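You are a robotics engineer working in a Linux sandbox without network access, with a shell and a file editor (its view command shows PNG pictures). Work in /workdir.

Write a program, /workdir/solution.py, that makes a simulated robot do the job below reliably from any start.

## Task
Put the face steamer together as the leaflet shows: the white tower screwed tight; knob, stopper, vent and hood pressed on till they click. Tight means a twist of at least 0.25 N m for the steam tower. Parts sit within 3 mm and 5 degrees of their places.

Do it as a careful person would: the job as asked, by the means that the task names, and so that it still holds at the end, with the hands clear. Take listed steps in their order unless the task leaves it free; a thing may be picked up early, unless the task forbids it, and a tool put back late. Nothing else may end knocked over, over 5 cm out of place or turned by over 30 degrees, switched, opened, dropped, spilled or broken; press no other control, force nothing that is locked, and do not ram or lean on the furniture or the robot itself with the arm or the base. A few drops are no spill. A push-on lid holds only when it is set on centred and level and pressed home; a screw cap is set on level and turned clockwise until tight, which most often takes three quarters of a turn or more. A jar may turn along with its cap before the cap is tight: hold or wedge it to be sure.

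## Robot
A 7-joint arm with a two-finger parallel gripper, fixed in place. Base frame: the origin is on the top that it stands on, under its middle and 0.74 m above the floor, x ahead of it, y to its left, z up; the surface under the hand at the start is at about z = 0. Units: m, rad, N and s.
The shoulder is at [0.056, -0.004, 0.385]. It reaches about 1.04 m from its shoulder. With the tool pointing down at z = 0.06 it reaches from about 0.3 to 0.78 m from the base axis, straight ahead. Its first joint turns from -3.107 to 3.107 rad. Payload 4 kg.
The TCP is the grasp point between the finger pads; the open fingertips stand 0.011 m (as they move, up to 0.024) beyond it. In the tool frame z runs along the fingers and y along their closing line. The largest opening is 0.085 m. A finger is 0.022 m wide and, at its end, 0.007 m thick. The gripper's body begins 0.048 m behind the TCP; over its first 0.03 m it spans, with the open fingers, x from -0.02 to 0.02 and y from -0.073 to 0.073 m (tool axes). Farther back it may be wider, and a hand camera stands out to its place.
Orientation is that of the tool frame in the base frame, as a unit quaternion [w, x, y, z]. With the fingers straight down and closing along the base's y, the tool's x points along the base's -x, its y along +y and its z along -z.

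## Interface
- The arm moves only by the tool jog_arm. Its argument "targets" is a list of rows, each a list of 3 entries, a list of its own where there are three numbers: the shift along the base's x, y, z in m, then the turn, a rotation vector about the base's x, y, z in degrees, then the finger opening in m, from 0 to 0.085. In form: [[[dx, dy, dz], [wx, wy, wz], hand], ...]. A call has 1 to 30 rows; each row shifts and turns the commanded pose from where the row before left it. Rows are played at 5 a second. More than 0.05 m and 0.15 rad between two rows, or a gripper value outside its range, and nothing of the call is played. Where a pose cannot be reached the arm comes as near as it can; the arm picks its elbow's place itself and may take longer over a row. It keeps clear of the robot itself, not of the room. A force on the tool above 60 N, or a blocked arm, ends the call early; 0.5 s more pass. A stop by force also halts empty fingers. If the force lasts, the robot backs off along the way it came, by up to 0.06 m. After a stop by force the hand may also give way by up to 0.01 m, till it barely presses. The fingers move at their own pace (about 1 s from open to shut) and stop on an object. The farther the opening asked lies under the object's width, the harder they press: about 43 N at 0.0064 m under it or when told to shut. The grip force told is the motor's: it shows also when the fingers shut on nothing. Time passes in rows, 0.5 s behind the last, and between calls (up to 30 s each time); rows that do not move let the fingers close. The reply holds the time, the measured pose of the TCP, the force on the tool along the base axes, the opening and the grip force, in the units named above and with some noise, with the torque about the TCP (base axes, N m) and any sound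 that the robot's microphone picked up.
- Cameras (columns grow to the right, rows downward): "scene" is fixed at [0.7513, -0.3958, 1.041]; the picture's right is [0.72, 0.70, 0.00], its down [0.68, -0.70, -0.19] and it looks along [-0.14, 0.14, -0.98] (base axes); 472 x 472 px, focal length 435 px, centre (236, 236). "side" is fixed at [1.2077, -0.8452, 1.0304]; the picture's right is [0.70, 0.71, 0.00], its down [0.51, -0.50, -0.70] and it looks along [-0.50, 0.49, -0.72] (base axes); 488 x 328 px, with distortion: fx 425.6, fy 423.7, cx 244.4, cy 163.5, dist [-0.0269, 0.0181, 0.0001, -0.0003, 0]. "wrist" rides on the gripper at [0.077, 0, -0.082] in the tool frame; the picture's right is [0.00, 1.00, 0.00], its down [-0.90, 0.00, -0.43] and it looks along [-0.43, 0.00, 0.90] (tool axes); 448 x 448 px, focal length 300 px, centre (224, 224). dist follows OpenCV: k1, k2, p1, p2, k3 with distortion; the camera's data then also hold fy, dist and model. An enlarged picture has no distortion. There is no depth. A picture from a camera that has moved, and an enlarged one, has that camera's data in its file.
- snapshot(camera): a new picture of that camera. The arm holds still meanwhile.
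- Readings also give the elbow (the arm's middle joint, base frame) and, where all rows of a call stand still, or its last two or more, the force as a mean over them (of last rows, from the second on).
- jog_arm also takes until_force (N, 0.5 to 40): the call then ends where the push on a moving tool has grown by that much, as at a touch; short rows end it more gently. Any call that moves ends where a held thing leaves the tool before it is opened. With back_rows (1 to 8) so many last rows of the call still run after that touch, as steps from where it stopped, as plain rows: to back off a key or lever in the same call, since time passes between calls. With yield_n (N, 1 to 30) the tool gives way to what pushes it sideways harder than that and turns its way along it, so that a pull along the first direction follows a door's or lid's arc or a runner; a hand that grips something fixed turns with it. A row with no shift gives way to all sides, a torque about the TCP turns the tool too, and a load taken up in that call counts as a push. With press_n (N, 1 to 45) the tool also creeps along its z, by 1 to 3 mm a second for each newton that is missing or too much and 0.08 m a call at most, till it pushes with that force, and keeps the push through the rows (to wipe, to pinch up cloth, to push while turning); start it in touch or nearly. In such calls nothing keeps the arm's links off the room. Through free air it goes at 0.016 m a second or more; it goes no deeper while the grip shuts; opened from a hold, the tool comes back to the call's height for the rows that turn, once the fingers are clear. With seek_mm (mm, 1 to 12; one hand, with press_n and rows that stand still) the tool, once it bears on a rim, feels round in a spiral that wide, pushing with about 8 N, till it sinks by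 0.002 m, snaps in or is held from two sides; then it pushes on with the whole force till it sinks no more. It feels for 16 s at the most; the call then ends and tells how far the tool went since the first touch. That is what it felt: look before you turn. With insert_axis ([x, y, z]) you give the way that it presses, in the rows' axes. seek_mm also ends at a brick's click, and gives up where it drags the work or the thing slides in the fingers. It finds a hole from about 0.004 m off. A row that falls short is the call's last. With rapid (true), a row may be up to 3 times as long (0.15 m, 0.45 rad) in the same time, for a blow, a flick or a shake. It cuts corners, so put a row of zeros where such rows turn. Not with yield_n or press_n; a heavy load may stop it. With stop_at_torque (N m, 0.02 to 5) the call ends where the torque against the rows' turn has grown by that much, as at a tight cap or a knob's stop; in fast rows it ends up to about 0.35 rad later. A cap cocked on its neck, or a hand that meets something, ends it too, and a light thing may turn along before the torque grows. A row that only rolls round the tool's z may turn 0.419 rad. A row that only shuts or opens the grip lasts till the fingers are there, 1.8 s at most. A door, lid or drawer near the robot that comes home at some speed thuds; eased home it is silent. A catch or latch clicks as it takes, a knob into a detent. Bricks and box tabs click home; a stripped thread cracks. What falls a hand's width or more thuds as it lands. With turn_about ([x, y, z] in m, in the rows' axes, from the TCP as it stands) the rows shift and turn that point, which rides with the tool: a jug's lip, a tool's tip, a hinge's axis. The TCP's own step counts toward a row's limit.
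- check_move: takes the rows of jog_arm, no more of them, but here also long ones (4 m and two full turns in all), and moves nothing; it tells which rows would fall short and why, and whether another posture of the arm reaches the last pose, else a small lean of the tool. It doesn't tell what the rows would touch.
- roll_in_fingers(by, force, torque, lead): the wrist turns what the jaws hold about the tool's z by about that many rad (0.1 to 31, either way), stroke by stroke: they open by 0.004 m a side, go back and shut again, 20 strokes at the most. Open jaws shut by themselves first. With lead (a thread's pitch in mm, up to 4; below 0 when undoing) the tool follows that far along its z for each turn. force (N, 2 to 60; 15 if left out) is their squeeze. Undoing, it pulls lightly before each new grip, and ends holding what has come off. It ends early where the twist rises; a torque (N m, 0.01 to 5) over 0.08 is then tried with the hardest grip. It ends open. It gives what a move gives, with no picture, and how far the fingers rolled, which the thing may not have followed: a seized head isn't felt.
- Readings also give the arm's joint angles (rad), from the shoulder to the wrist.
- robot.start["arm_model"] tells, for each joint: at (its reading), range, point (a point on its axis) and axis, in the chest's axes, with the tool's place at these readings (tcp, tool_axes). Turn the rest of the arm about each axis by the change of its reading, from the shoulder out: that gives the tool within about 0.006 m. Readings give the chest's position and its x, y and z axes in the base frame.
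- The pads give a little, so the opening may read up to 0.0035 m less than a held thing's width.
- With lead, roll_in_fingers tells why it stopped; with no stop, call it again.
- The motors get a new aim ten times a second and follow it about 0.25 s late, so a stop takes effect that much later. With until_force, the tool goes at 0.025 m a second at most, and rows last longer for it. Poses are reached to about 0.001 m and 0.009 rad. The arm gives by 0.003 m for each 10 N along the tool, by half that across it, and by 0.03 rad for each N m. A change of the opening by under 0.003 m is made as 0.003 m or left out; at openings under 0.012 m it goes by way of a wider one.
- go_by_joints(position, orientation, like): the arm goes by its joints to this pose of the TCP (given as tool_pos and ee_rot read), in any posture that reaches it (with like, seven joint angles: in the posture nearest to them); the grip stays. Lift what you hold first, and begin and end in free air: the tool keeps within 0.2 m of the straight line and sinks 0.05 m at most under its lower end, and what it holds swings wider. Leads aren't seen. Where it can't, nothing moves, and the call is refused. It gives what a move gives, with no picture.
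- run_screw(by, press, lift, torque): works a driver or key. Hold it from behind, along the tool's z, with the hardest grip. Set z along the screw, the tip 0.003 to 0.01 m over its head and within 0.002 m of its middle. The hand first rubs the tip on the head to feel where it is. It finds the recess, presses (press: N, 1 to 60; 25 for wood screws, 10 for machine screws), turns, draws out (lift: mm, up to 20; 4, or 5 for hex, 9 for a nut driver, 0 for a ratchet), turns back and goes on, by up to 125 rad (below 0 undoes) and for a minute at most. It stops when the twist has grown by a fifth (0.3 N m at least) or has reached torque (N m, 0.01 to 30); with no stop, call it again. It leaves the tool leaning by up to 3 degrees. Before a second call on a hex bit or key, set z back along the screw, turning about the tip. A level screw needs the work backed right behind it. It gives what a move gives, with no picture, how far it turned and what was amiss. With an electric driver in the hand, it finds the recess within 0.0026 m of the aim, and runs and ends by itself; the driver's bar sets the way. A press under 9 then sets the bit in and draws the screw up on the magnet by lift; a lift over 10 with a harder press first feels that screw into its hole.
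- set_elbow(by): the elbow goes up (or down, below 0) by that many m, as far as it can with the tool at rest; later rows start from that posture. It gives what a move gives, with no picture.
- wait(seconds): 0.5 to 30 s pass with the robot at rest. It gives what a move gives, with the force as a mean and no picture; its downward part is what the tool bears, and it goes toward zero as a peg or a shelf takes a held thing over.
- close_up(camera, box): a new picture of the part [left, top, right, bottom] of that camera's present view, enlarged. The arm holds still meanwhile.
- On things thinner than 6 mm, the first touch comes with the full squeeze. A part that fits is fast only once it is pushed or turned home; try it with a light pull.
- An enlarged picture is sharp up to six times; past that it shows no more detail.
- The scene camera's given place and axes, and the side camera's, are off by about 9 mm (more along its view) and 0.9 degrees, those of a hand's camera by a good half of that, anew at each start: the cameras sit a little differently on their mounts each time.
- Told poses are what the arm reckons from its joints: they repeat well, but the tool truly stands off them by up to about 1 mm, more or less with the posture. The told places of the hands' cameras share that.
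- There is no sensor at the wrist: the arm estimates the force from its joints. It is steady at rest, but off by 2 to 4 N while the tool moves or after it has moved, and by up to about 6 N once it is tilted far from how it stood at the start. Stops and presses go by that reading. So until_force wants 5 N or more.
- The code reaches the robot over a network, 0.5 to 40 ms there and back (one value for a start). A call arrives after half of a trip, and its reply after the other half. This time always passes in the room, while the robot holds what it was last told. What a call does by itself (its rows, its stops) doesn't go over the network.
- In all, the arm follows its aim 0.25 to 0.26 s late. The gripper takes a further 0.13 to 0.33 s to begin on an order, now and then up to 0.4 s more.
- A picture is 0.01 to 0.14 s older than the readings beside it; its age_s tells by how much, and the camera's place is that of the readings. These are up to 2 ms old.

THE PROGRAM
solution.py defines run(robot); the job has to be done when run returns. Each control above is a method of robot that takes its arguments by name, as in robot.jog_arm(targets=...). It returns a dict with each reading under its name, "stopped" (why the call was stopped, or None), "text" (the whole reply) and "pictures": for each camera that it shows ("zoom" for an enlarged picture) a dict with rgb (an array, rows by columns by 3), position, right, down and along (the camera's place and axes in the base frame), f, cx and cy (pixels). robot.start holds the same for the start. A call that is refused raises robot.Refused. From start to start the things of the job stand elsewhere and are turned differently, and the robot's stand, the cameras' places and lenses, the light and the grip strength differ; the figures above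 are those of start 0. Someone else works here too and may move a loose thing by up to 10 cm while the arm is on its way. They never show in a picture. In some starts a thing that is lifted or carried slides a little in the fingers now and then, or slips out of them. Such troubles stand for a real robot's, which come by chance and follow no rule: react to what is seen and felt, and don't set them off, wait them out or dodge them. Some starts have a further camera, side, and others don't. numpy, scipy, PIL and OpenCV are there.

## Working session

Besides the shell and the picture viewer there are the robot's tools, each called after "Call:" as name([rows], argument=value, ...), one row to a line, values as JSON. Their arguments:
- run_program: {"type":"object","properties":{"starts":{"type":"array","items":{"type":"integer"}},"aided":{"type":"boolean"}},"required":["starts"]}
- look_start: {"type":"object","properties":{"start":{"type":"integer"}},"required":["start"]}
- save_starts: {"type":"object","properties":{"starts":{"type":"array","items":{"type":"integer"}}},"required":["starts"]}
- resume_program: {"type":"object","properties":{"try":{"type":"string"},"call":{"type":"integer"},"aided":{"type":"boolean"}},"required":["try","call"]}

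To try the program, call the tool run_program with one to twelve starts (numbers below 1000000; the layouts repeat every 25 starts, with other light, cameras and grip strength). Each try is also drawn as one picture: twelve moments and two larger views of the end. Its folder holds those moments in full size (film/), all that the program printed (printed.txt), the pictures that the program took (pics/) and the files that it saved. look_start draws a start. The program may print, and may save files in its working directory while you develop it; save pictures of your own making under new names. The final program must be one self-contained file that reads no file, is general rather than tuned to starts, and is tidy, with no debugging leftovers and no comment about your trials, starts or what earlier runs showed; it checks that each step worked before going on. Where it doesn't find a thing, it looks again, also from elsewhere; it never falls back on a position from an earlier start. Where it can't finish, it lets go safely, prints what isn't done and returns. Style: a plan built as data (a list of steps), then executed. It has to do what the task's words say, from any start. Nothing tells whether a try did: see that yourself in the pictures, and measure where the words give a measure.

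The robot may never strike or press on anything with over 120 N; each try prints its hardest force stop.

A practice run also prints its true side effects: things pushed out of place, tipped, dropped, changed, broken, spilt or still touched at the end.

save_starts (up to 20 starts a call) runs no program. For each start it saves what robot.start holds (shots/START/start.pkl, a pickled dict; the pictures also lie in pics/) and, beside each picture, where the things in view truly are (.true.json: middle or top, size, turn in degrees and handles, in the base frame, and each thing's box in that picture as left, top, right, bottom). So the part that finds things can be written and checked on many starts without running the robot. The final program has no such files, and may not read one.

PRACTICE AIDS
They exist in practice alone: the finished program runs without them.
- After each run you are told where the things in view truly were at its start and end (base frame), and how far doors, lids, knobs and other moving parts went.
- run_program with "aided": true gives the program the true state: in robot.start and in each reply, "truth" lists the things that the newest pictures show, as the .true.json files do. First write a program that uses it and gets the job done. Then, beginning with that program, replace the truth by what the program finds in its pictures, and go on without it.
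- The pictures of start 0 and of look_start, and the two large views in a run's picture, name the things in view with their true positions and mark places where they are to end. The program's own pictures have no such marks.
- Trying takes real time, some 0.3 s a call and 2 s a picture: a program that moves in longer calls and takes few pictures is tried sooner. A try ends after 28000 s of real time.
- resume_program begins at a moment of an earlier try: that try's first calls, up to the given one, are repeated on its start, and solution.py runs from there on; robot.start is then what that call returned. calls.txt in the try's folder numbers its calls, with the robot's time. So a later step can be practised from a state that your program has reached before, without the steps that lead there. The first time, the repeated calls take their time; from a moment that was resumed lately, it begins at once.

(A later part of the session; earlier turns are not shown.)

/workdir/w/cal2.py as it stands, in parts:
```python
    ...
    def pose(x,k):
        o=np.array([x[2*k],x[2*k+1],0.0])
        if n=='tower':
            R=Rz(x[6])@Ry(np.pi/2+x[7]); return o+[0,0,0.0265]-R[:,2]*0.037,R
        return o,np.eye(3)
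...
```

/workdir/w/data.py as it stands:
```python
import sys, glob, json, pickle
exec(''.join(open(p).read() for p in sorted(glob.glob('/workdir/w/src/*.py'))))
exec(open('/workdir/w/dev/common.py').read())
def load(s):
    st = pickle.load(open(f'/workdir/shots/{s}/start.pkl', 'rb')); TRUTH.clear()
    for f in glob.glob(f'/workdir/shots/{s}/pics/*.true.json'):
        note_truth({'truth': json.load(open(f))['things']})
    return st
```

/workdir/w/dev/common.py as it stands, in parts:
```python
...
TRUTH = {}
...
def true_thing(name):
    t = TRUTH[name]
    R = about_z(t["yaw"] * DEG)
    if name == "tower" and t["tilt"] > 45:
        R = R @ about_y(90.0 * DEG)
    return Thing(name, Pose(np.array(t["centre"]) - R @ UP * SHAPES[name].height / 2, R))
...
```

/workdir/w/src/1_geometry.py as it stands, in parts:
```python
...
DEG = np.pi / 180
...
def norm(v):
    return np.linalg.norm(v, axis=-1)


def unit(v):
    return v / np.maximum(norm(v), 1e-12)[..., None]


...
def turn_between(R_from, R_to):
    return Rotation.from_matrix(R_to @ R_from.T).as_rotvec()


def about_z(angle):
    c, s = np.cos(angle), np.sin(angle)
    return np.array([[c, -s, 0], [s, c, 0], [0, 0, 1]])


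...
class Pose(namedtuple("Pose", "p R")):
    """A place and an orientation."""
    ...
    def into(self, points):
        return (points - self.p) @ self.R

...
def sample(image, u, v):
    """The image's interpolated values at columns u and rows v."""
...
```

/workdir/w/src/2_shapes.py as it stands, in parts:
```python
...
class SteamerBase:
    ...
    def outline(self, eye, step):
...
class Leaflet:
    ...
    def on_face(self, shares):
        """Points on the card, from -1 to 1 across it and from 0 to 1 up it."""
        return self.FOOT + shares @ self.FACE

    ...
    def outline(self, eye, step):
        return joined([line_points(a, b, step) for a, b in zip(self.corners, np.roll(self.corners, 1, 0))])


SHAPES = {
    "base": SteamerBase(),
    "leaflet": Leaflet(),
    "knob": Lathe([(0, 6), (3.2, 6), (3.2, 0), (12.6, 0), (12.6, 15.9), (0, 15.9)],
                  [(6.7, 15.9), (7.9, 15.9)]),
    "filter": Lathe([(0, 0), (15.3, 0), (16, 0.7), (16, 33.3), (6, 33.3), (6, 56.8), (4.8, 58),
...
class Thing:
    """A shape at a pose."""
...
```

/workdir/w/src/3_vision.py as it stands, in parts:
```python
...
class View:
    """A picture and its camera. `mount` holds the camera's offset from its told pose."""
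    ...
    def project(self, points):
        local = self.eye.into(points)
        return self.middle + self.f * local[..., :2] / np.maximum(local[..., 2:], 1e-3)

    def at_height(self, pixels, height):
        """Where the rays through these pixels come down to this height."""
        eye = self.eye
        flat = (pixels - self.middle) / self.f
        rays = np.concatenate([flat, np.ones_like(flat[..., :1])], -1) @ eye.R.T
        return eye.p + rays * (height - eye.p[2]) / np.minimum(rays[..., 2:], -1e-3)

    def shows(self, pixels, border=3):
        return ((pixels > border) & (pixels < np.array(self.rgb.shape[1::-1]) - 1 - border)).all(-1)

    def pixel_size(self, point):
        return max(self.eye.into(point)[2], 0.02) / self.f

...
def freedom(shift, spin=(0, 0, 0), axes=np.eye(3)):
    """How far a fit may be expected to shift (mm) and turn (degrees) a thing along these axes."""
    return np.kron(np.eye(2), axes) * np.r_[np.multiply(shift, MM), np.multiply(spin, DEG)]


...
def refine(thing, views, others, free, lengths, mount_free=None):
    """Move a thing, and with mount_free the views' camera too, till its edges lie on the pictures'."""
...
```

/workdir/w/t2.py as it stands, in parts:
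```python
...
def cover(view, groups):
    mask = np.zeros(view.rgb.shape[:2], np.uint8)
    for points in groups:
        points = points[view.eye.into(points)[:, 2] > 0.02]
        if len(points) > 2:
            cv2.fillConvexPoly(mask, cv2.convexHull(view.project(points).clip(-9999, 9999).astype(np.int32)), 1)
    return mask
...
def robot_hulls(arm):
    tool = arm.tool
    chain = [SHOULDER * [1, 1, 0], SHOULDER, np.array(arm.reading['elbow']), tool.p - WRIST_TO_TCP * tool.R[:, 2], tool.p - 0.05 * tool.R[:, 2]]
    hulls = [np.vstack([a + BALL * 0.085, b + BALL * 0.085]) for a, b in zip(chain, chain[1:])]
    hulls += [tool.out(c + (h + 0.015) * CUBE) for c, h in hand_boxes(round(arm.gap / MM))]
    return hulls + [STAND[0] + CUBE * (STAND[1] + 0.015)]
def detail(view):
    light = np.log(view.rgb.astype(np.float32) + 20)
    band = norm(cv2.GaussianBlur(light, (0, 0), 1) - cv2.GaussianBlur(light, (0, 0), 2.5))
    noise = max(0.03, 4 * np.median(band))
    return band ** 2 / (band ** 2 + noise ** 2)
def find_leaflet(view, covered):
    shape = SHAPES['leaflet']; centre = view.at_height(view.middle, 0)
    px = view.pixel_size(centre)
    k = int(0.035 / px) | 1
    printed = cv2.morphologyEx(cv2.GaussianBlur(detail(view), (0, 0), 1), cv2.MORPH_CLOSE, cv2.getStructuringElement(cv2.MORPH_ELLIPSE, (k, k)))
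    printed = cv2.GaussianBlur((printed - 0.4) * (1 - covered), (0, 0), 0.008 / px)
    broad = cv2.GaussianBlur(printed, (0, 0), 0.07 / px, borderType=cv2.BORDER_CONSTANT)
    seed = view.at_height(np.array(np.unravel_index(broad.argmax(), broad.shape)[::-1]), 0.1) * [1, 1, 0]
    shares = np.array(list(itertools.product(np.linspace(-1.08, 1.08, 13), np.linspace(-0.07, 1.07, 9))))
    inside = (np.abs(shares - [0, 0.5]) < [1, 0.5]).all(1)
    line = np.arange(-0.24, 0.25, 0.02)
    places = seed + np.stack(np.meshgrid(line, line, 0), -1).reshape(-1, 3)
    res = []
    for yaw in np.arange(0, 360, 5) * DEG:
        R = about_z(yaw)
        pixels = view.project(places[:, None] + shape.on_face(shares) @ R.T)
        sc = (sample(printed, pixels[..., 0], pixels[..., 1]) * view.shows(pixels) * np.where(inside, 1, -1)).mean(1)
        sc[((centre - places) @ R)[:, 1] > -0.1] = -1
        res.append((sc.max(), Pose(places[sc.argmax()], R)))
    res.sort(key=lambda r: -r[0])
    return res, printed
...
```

View /workdir/w/a.png

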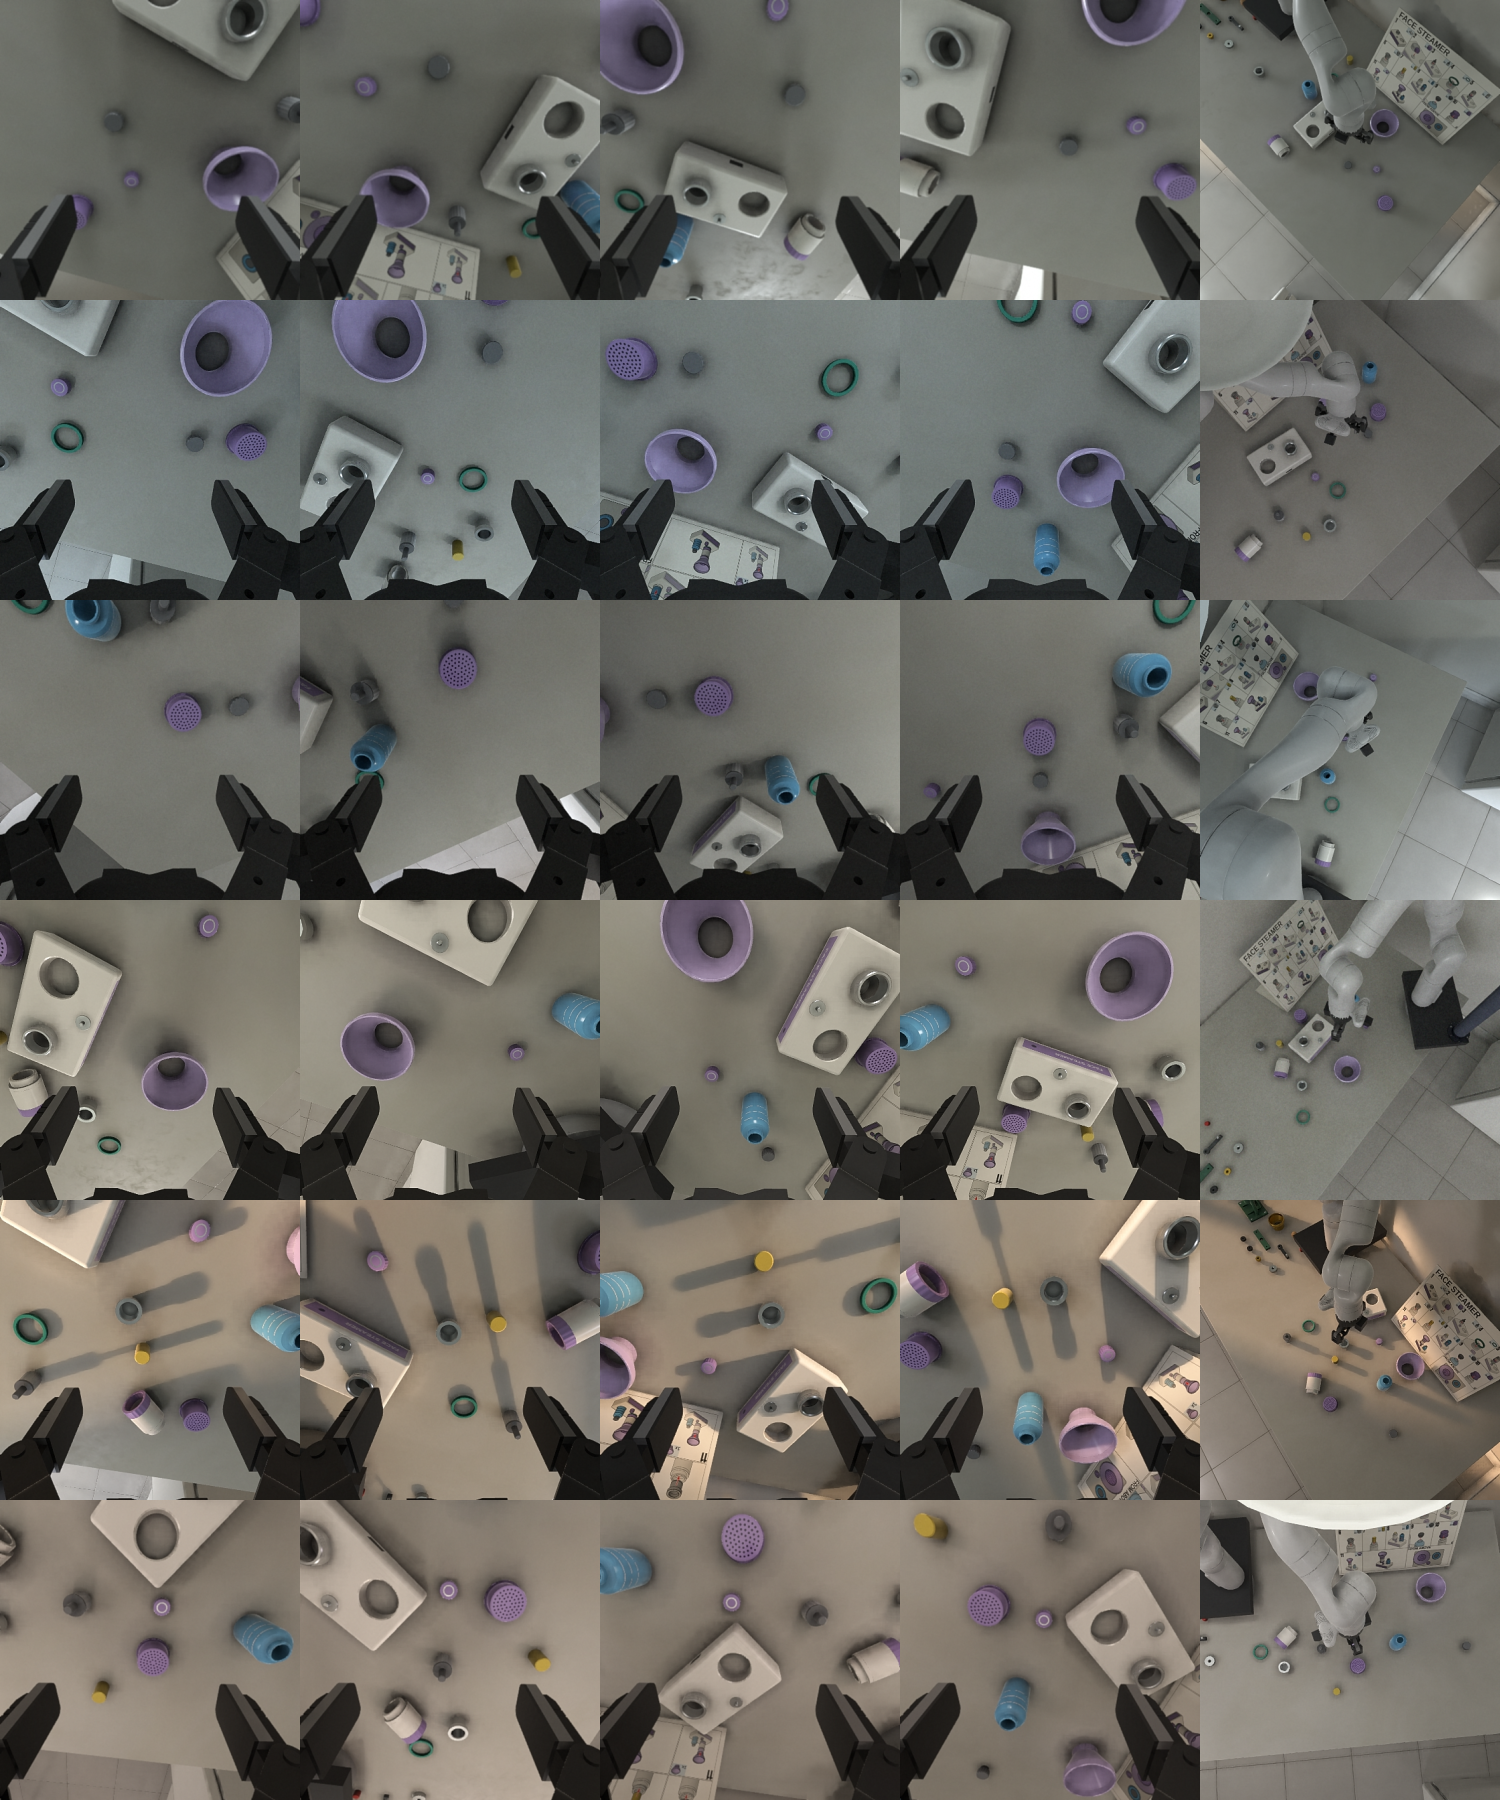

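```bash
cd /workdir; cat >> w/data.py <<'E'
def logged(run):
    out = []
    for e in pickle.load(open(f'/workdir/runs/{run}/log.pkl', 'rb')):
        v = View(e, np.array(e['mount']), e['gap']); v.entry = e; out.append(v); TRUTH.update(e['truth'])
    return out
class FakeArm(Arm):
    def __init__(s, reading): s.reading = reading
E
python3 - <<'E'
s=open('/workdir/w/t2.py').read()
s=s[:s.index('def find_leaflet')]+'''
def leaflet_maps(view, covered):
    px = view.pixel_size(view.at_height(view.middle, 0))
    disc = lambda length: cv2.getStructuringElement(cv2.MORPH_ELLIPSE, (int(length / px) | 1,) * 2)
    printed = cv2.morphologyEx(cv2.GaussianBlur(detail(view), (0, 0), 1), cv2.MORPH_CLOSE, disc(0.035))
    paper = cv2.morphologyEx(np.log(view.rgb.mean(2).astype(np.float32) + 20), cv2.MORPH_CLOSE, disc(0.012))
    return np.dstack([printed, paper, 1 - covered]).astype(np.float32)
def find_leaflet(views, maps, centre):
    shape = SHAPES['leaflet']
    inner = shape.on_face(np.array(list(itertools.product(np.linspace(-0.85, 0.85, 8), np.linspace(0.1, 0.9, 5)))))
    edge, along = shape.outline(None, 0.035)
    across = 0.01 * np.cross(along, unit(np.cross(*shape.FACE)))
    across *= np.sign(((inner.mean(0) - edge) * across).sum(1))[:, None]
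    points = np.vstack([inner, edge + across, edge - across]); n = len(edge)
    offsets = np.stack(np.meshgrid(np.arange(-0.45, 0.45, 0.015), np.arange(0.2, 0.6, 0.015), 0), -1).reshape(-1, 3)
    res = []
    for yaw in np.arange(0, 360, 4) * DEG:
        R = about_z(yaw); places = centre + offsets @ R.T; sc = 0
        world = (places[:, None] + points @ R.T).astype(np.float32)
        for view, m in zip(views, maps):
            pixels = view.project(world)
            val = sample(m, pixels[..., 0], pixels[..., 1])
            ok = val[..., 2] * view.shows(pixels)
            P, L = val[..., 0], val[..., 1]
            step = np.clip((L[:, 40:40 + n] - L[:, 40 + n:]) / 0.15, -1, 1) - WO * P[:, 40 + n:] - W0
            sc = sc + ((P[:, :40] - WI) * ok[:, :40]).sum(1) + (step * ok[:, 40:40 + n] * ok[:, 40 + n:]).sum(1)
        res.append((sc.max(), Pose(places[sc.argmax()], R)))
    res.sort(key=lambda r: -r[0])
    return res
WO, W0, WI = 0.5, 0.1, 0.25
ims = []
for s in (0, 2, 3, 5, 6, 8, 10, 12, 16, 17, 18, 19):
    TRUTH.clear(); vs = logged(f'028_start{s}'); t0 = time.time()
    centre = vs[0].at_height(vs[0].middle, 0)
    maps = [leaflet_maps(v, cover(v, robot_hulls(FakeArm(v.entry['reading'])) if v.gap is None else robot_hulls(FakeArm(v.entry['reading']))[4:13])) for v in vs]
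    out = []
    for idx in ([0], [0, 5]):
        res = find_leaflet([vs[i] for i in idx], [maps[i] for i in idx], centre)
        L = Thing('leaflet', res[0][1])
        rival = next(r[0] for r in res if norm(turn_between(r[1].R, L.pose.R)) > 0.3)
        refine(L, [vs[i] for i in idx], [], freedom((20, 20, 0), (0, 0, 5)), (0.008, 0.004, 0.004, 0.002, 0.002))
        T = true_thing('leaflet').pose if 'leaflet' in TRUTH else L.pose
        out += [round(res[0][0]), round(rival), (T.into(L.pose.p)[:2] * 1000).round(), round(turn_between(T.R, L.pose.R)[2] / DEG), '|']
    print(s, *out, round(time.time() - t0, 1))
    im = vs[5].rgb.copy(); cv2.polylines(im, [vs[5].project(L.pose.out(L.shape.corners)).astype(np.int32)], True, (0, 255, 0))
    ims.append(cv2.resize(im, (330, 330), interpolation=cv2.INTER_AREA))
cv2.imwrite('w/a.png', np.vstack([np.hstack(ims[i:i+4]) for i in range(0, 12, 4)])[..., ::-1])
'''
open('/workdir/w/t3.py','w').write(s)
E
python3 w/t3.py
```

```text
0 47 18 [ -5. -11.] 0 | 86 35 [ -5. -11.] 0 | 3.4
2 20 15 [-4. 24.] 0 | 22 21 [-218. -116.] 99 | 3.2
3 32 18 [-2. -6.] -1 | 60 34 [-1. -6.] -1 | 3.3
5 31 20 [0. 0.] 0 | 62 40 [0. 0.] 0 | 3.2
6 38 18 [ 8. 24.] -1 | 75 35 [ 9. 24.] -1 | 3.2
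8 14 9 [12. 34.] 1 | 43 23 [11. 34.] 0 | 3.1
10 31 24 [-0. -3.] 0 | 65 43 [-0. -3.] 0 | 3.1
12 39 21 [  6. -23.] -1 | 44 24 [  8. -23.] -2 | 3.2
16 23 15 [10. 30.] 0 | 43 29 [10. 30.] 0 | 3.2
17 32 18 [ 5. 14.] 1 | 63 34 [ 4. 14.] 1 | 3.2
18 33 22 [-3. 14.] 0 | 48 31 [-2. 14.] 0 | 3.2
19 28 20 [0. 0.] 0 | 56 39 [0. 0.] 0 | 3.0
```

```bash
cd /workdir; ls; ls w w/src w/dev; wc -l w/src/*.py; cat w/src/1_geometry.py
```

```text
pics
runs
shots
solution.py
start0
w
w:
a.png
b.png
build.py
cal0.py
cal1.py
cal2.py
data.py
dev
lamp.py
lib0.py
mont.py
src
t.py
t1.py
t2.py
t3.py
vis0.py
x8.pkl
x8b.pkl
yaw

w/dev:
col1.py
common.py
exp1.py
exp10.py
exp11.py
exp12.py
exp13.py
exp14.py
exp2.py
exp3.py
exp4.py
exp5.py
exp6.py
exp7.py
exp8.py
exp9.py
first8.py

w/src:
1_geometry.py
2_shapes.py
3_vision.py
4_arm.py
5_cell.py
  172 w/src/1_geometry.py
  236 w/src/2_shapes.py
  175 w/src/3_vision.py
  127 w/src/4_arm.py
  149 w/src/5_cell.py
  859 total
"""Put the face steamer together as its leaflet shows.

The things are found by matching models of their shapes to the edges and colours in the pictures.
Grasps and paths are chosen against those models, and PLAN lists the leaflet's steps.
Lengths are in metres, except in the tables of shapes, which are in millimetres.
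"""
import heapq
import itertools
import re
from collections import namedtuple
from functools import lru_cache

import cv2
import numpy as np
from scipy.spatial.transform import Rotation

MM = 0.001
DEG = np.pi / 180
UP = np.array([0.0, 0.0, 1.0])


class Setback(Exception):
    """Something did not work as planned; the step may be tried again."""


# ------------------------------------------------------------------------------------- geometry

def norm(v):
    return np.linalg.norm(v, axis=-1)


def unit(v):
    return v / np.maximum(norm(v), 1e-12)[..., None]


def wrap(angle):
    return (angle + np.pi) % (2 * np.pi) - np.pi


def turn(vector):
    return Rotation.from_rotvec(vector).as_matrix()


def turn_between(R_from, R_to):
    return Rotation.from_matrix(R_to @ R_from.T).as_rotvec()


def about_z(angle):
    c, s = np.cos(angle), np.sin(angle)
    return np.array([[c, -s, 0], [s, c, 0], [0, 0, 1]])


def about_y(angle):
    c, s = np.cos(angle), np.sin(angle)
    return np.array([[c, 0, s], [0, 1, 0], [-s, 0, c]])


def swing_to(axis):
    """The shortest turn, as a rotation vector, that takes the z axis to this one."""
    side = np.cross(UP, axis)
    return unit(side) * np.arctan2(norm(side), axis[2])


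class Pose(namedtuple("Pose", "p R")):
    """A place and an orientation."""

    def out(self, points):
        return points @ self.R.T + self.p

    def into(self, points):
        return (points - self.p) @ self.R

    def times(self, other):
        return Pose(self.out(other.p), self.R @ other.R)

    def inverse(self):
        return Pose(-self.p @ self.R, self.R.T)

    def shifted(self, shift):
        return Pose(self.p + shift, self.R)

    def turned(self, vector, centre):
        R = turn(vector)
        return Pose(centre + R @ (self.p - centre), R @ self.R)


def sample(image, u, v):
    """The image's interpolated values at columns u and rows v."""
    shape, count = u.shape + image.shape[2:], u.size
    if count == 0:
        return np.zeros(shape, np.float32)
    width = min(count, 4096)
    maps = [np.resize(a.astype(np.float32), (-(-count // width), width)) for a in (u, v)]
    values = cv2.remap(image, *maps, cv2.INTER_LINEAR, borderMode=cv2.BORDER_REPLICATE)
    return values.reshape((-1,) + image.shape[2:])[:count].reshape(shape)


def box_distance(points, centre, half):
    over = np.abs(points - centre) - half
    return norm(np.maximum(over, 0)) + np.minimum(over.max(-1), 0)


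def line_points(a, b, step):
    """Points along a straight edge, and its direction at each."""
    count = max(1, int(norm(b - a) / step))
    share = (np.arange(count)[:, None] + 0.5) / count
    return a + (b - a) * share, np.tile(unit(b - a), (count, 1))


def ring_points(radius, height, step):
    """Points round a level circle, and its direction at each."""
    angle = np.linspace(0, 2 * np.pi, max(8, int(2 * np.pi * radius / step)), endpoint=False)
    c, s = np.cos(angle), np.sin(angle)
    return np.stack([radius * c, radius * s, 0 * c + height], 1), np.stack([-s, c, 0 * c], 1)


def joined(pieces):
    return tuple(np.vstack(column) for column in zip(*pieces))


class Lathe:
    """A round shape: a (radius, height) profile, listed anticlockwise, and lines painted on it."""

    CELL = 0.00025
    RIM = 0.004

    def __init__(self, profile, lines=()):
        start = np.array(profile, float) * MM
        end = np.roll(start, -1, 0)
        normal = unit(end - start)[:, ::-1] * [1, -1]
        sharp = ((normal * np.roll(normal, 1, 0)).sum(1) < 0.9) & (start[:, 0] > 0)
        self.rings = np.vstack([start[sharp], np.reshape(lines, (-1, 2)) * MM])
        self.walls = [wall for wall in zip(start, end, normal) if wall[0][0] + wall[1][0] > 0]
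        self.radius, self.height = start.max(0)
        self.centre = UP * self.height / 2
        self.size = np.hypot(self.radius, self.height / 2)
        self.field = self.distance_field()
        rings = [ring_points(*a + (b - a) * t, 0.005)[0] for a, b, _ in self.walls
                 for t in np.arange(0, 1, 0.005 / norm(b - a))]
        self.skin = np.vstack(rings)

    def distance_field(self):
        r, z = np.meshgrid(np.arange(0, self.radius + self.RIM, self.CELL),
                           np.arange(-self.RIM, self.height + self.RIM, self.CELL))
        grid = np.stack([r, z], -1)
        distance, inside = np.ones(r.shape), np.zeros(r.shape, bool)
        for a, b, _ in self.walls:
            share = np.clip((grid - a) @ (b - a) / norm(b - a) ** 2, 0, 1)
            distance = np.minimum(distance, norm(grid - a - share[..., None] * (b - a)))
            if a[1] != b[1]:
                crossing = a[0] + (z - a[1]) / (b[1] - a[1]) * (b[0] - a[0])
                inside ^= ((a[1] > z) != (b[1] > z)) & (r < crossing)
        return np.where(inside, -distance, distance).astype(np.float32)

    def distance(self, points):
        u = np.hypot(points[..., 0], points[..., 1]) / self.CELL
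        v = (points[..., 2] + self.RIM) / self.CELL
        near_u, near_v = np.minimum(u, self.field.shape[1] - 1), np.clip(v, 0, len(self.field) - 1)
        return sample(self.field, near_u, near_v) + np.hypot(u - near_u, v - near_v) * self.CELL

    def outline(self, eye, step):
        """Points and directions of the edges that can show to an eye at this place."""
        pieces = [ring_points(r, z, step) for r, z in self.rings]
        away, side = max(np.hypot(eye[0], eye[1]), 1e-6), np.arctan2(eye[1], eye[0])
        for a, b, normal in self.walls:
            if normal[0] > 0.05 and norm(b - a) > step:
                cosine = (a[0] - normal[1] * (eye[2] - a[1]) / normal[0]) / away
                for sign in (-1, 1) if abs(cosine) < 1 else ():
                    plane = np.array([about_z(side + sign * np.arccos(cosine))[:, 0], UP])
                    pieces.append(line_points(a @ plane, b @ plane, step))
        return joined(pieces)
```

```bash
cd /workdir; cat w/src/2_shapes.py
```

```text
# ------------------------------------------------------------------------------------- the things

class SteamerBase:
    """A rounded box with the boiler's neck, the knob's shaft and the tank's well on top."""

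    NECK = np.array([-42, 8, 52]) * MM
    SHAFT = np.array([8, -37, 52]) * MM
    WELL = np.array([50, 12, 28]) * MM
    ROUNDING = 0.0063
    MIDDLE = np.array([0, 0, 26.7]) * MM
    CORE = np.array([92.2, 56.2, 25.3]) * MM - ROUNDING
    centre, size, radius, height = MIDDLE, 0.11, 0.108, 0.072

    def __init__(self):
        self.fittings = [
            (self.NECK, Lathe([(16.4, 0), (21.2, 0), (21.2, 18.5), (19.7, 20), (17.9, 20),
                               (16.4, 18.5)])),
            (self.SHAFT, Lathe([(0, 0), (11.3, 0), (11.3, 0.9), (10.7, 1.5), (3, 1.5), (3, 9.5),
                                (2.2, 10.3), (0, 10.3)]))]
        self.hollows = [
            (self.WELL, Lathe([(0, 0), (25.6, 0), (25.6, 22.5), (27.1, 24), (27.1, 27), (0, 27)])),
            (self.NECK - UP * 0.02, Lathe([(0, 0), (16.4, 0), (16.4, 23), (0, 23)]))]

    def distance(self, points):
        distance = box_distance(points, self.MIDDLE, self.CORE) - self.ROUNDING
        for place, hollow in self.hollows:
            distance = np.maximum(distance, -hollow.distance(points - place))
        for place, fitting in self.fittings:
            distance = np.minimum(distance, fitting.distance(points - place))
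        return distance

    def outline(self, eye, step):
        pieces = []
        for place, fitting in self.fittings:
            points, directions = fitting.outline(eye - place, step)
            pieces.append((points + place, directions))
        for radius, height in self.hollows[0][1].rings[:3]:
            points, directions = ring_points(radius, height, step)
            pieces.append((points + self.WELL, directions))
        axes = np.eye(3)
        for i, a, b, sign in itertools.product(range(3), (-1, 1), (-1, 1), (-1, 1)):
            u, v, along = axes[i - 1] * a, axes[i - 2] * b, axes[i] * self.CORE
            middle = self.MIDDLE + (u + v) * self.CORE
            sight = (eye - middle) * (1 - axes[i])
            sine = min(1, self.ROUNDING / norm(sight))
            normal = unit(sight) * sine + sign * np.cross(axes[i], unit(sight)) * np.sqrt(1 - sine ** 2)
            if normal @ u >= 0 and normal @ v >= 0:
                middle = middle + normal * self.ROUNDING
                pieces.append(line_points(middle - along, middle + along, step))
        return joined(pieces)


class Leaflet:
    """A card on a folded stand. It faces -y, and the wall is behind it."""

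    FOOT = np.array([0, -0.0965, 0])
    FACE = np.array([[0.21, 0, 0], unit(np.array([0, 0.186, 0.265])) * 0.297])
    centre, size, radius, height = UP * 0.133, 0.27, 0.23, 0.265

    def __init__(self):
        self.corners = self.on_face(np.array([(-1, 0), (1, 0), (1, 1), (-1, 1)]))
        self.skin = np.vstack([self.corners, self.corners * [1, -1, 0]])

    def on_face(self, shares):
        """Points on the card, from -1 to 1 across it and from 0 to 1 up it."""
        return self.FOOT + shares @ self.FACE

    def distance(self, points):
        x, y, z = np.moveaxis(points, -1, 0)
        front = (points - self.FOOT) @ unit(np.cross(*self.FACE))
        card = np.max([np.abs(x) - self.FACE[0, 0], front, z - self.height, self.FOOT[1] - y], 0)
        return np.minimum(card, 0.01 - self.FOOT[1] - y)

    def outline(self, eye, step):
        return joined([line_points(a, b, step) for a, b in zip(self.corners, np.roll(self.corners, 1, 0))])


SHAPES = {
    "base": SteamerBase(),
    "leaflet": Leaflet(),
    "knob": Lathe([(0, 6), (3.2, 6), (3.2, 0), (12.6, 0), (12.6, 15.9), (0, 15.9)],
                  [(6.7, 15.9), (7.9, 15.9)]),
    "filter": Lathe([(0, 0), (15.3, 0), (16, 0.7), (16, 33.3), (6, 33.3), (6, 56.8), (4.8, 58),
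                     (0, 58)], [(16, 29.9)]),
    "seal": Lathe([(21.5, 0.9), (22.4, 0), (26.3, 0), (27.1, 0.8), (27.1, 7.2), (26.3, 8),
                   (22.4, 8), (21.5, 7.1)]),
    "tower": Lathe([(22.3, 0), (26.8, 0), (26.8, 62), (22, 62), (22, 74), (18.2, 74), (17, 72.8),
                    (17, 56), (22.3, 56)], [(26.8, 16.4)]),
    "cup": Lathe([(0, 0), (15.8, 0), (16.4, 0.6), (16.4, 22.2), (20.1, 22.2), (20.1, 29.9),
                  (14.5, 29.9), (13.2, 28.6), (13.2, 4), (0, 4)]),
    "wick": Lathe([(0, 0), (11.4, 0), (12.6, 1.2), (12.6, 34.8), (11.4, 36), (0, 36)]),
    "tank": Lathe([(0, 0), (24, 0), (25.2, 1.2), (25.2, 73.3), (21.6, 80.5), (13.2, 83.3),
                   (13.2, 92), (10.8, 92), (10.8, 60), (0, 60)]),
    "stopper": Lathe([(0, 0), (9.8, 0), (10.6, 0.8), (10.6, 9), (15, 9), (15, 18.5), (13.6, 19.9),
                      (0, 19.9)]),
    "vent": Lathe([(22.4, 0), (29, 0), (29, 3), (25.4, 3), (25.4, 34), (24.4, 35), (0, 35), (0, 32),
                   (22.4, 32)]),
    "hood": Lathe([(26, 0), (29.2, 0), (29.2, 13.8), (53.2, 54), (53.2, 65.1), (52.3, 66),
                   (50.2, 66), (50.2, 53.8), (26, 13.8)]),
}

# How a part is held: the width between the pads, the band of heights that they bear on, how far
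# down the fingertips may go when the part is to be fitted, and the pads' distance from its axis.
Hold = namedtuple("Hold", "width low high fitting offset")
HOLDS = {name: Hold(*np.array(values) * MM) for name, values in {
    "knob": (25.6, 2.5, 16, 3, 0),
    "filter": (12, 35, 58, 42, 0),
    "seal": (7.9, 2, 8, 3.5, 22.8),
    "tower": (53.6, 28, 62, 32, 0),
    "cup": (40, 14, 30, 23.5, 0),
    "wick": (25, 10, 34, 27.5, 0),
    "tank": (50.4, 42, 73, 48, 0),
    "stopper": (30, 5, 18, 10.5, 0),
    "vent": (50.6, 7, 33, 10, 0),
    "hood": (4, 55, 66, 55, 51.3),
}.items()}


class Thing:
    """A shape at a pose."""

    def __init__(self, name, pose):
        self.name, self.shape, self.pose = name, SHAPES[name], pose

    @property
    def centre(self):
        return self.pose.out(self.shape.centre)

    @property
    def tilt(self):
        return np.arccos(np.clip(self.pose.R[2, 2], -1, 1))

    def distance(self, points):
        return self.shape.distance(self.pose.into(points))


# ------------------------------------------------------------------------------------- the robot

SHOULDER = np.array([0.06, 0.0, 0.385])
UPPER_ARM, FOREARM, WRIST_TO_TCP = 0.4208, 0.3143, 0.3095
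WRIST_RANGE = (0.256, 0.722)
HEADROOM = 0.575  # the wrist stays this low, because lamps hang over the table
STAND = (np.array([-0.09, 0.0, 0.0]), np.array([0.215, 0.125, 0.1]))
CAMERA = Pose(np.array([0.077, 0.0, -0.082]),
              np.column_stack([[0, 1, 0], unit(np.array([-0.903, 0, -0.43])),
                               unit(np.array([-0.43, 0, 0.903]))]))
FINGERS_DOWN = np.diag([1.0, -1.0, -1.0])
OPEN = 0.085


def fingertip(gap):
    """How far the fingertips stand beyond the TCP."""
    return np.interp(gap / MM, (0, 12, 25, 40, 55, 70, 85),
                     (23.9, 24.1, 23.7, 22.3, 19.8, 16.2, 10.8)) * MM


@lru_cache(None)
def hand_boxes(gap_mm):
    """The hand as boxes (centre, half size) in the tool frame; the first four are the fingers."""
    y, z = gap_mm / 2, fingertip(gap_mm * MM) / MM
    paired = [(11, y, y + 7, z - 38, z), (7.5, y + 7, y + 14, z - 46, z - 6),
              (18, y + 1, y + 14, z - 50, z - 38), (14, y + 14, y + 32, z - 60, z - 41)]
    spans = [((-x, x), sorted((s * y0, s * y1)), (z0, z1))
             for x, y0, y1, z0, z1 in paired for s in (-1, 1)]
    spans += [((-20, 20), (-70, 70), (-96, -48)), ((-38, 38), (-38, 38), (-160, -97)),
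              ((36, 97), (-16, 16), (-120, -80)), ((-56, -32), (-18, 18), (-121, -81)),
              ((30, 78), (-50, 50), (-172, -133)), ((-42, 42), (-42, 42), (-350, -160))]
    spans = np.array(spans) * MM
    return list(zip(spans.mean(2), (spans[..., 1] - spans[..., 0]) / 2))


@lru_cache(None)
def hand_skin(gap_mm):
    """Points on the hand's surface, and for each whether it lies on a finger."""
    points, on_finger = [], []
    for index, (centre, half) in enumerate(hand_boxes(gap_mm)):
        step = 0.008 if index < 4 else 0.014 if index < 9 else 0.025
        sides = [np.linspace(-1, 1, int(np.ceil(2 * h / step)) + 1) for h in half]
        grid = np.array(list(itertools.product(*sides)))
        points.append(centre + half * grid[np.abs(grid).max(1) == 1])
        on_finger += [index < 4] * len(points[-1])
    return np.vstack(points), np.array(on_finger)


def bearing(point):
    """The direction of a point as seen from the arm's first joint."""
    return np.arctan2(point[1] - SHOULDER[1], point[0] - SHOULDER[0])


def tool_axes(heading, lean=0.0):
    """The tool with its camera on the side of this heading and the fingers leaning that way."""
    return about_z(heading) @ about_y(-lean) @ FINGERS_DOWN


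def posture(tool):
    """The joint angles that reach this pose with the elbow up, or None."""
    wrist = tool.p - WRIST_TO_TCP * tool.R[:, 2] - SHOULDER
    span = norm(wrist)
    if not WRIST_RANGE[0] <= span <= WRIST_RANGE[1] or wrist[2] + SHOULDER[2] > HEADROOM:
        return None
    first = np.arctan2(wrist[1], wrist[0])
    elbow = np.arccos((span ** 2 - UPPER_ARM ** 2 - FOREARM ** 2) / (2 * UPPER_ARM * FOREARM))
    second = (np.arctan2(norm(wrist[:2]), wrist[2])
              - np.arctan2(FOREARM * np.sin(elbow), UPPER_ARM + FOREARM * np.cos(elbow)))
    rest = (about_z(first) @ about_y(second + elbow)).T @ tool.R @ about_z(np.pi)
    roll = np.arctan(rest[1, 2] / (rest[0, 2] + 1e-9)) if norm(rest[:2, 2]) > 0.02 else 0.0
    rest = about_z(-roll) @ rest
    bend = np.arctan2(rest[0, 2], rest[2, 2])
    twist = -np.arctan2(rest[1, 0], rest[1, 1])
    if abs(bend) > 1.92 or abs(twist) > 2.75:
        return None
    return np.array([first, second, 0, elbow, -roll, bend, twist])


def to_polar(tool):
    """A pose as bearing, radius, height, lean (two numbers) and twist, which blend well on a path."""
    side = bearing(tool.p)
    R = about_z(-side) @ tool.R @ FINGERS_DOWN
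    lean = swing_to(R[:, 2])
    twist = turn(-lean) @ R
    return np.array([side, norm((tool.p - SHOULDER)[:2]), tool.p[2], lean[0], lean[1],
                     np.arctan2(twist[1, 0], twist[0, 0])])


def from_polar(polar):
    """The pose for these polar numbers, drawn in or pushed out as far as the arm's reach demands."""
    side, radius, height, lean_x, lean_y, twist = polar
    R = turn([lean_x, lean_y, 0]) @ about_z(twist) @ FINGERS_DOWN
    back = WRIST_TO_TCP * R[:, 2]
    across = back[1] ** 2 + (height - back[2] - SHOULDER[2]) ** 2
    near, far = (back[0] + np.sqrt(max(span ** 2 - across, 0.1 ** 2))
                 for span in (WRIST_RANGE[0] + 1e-5, WRIST_RANGE[1] - 1e-5))
    place = about_z(side) @ [np.clip(radius, near, far), 0, height] + SHOULDER * [1, 1, 0]
    return Pose(place, about_z(side) @ R)
```

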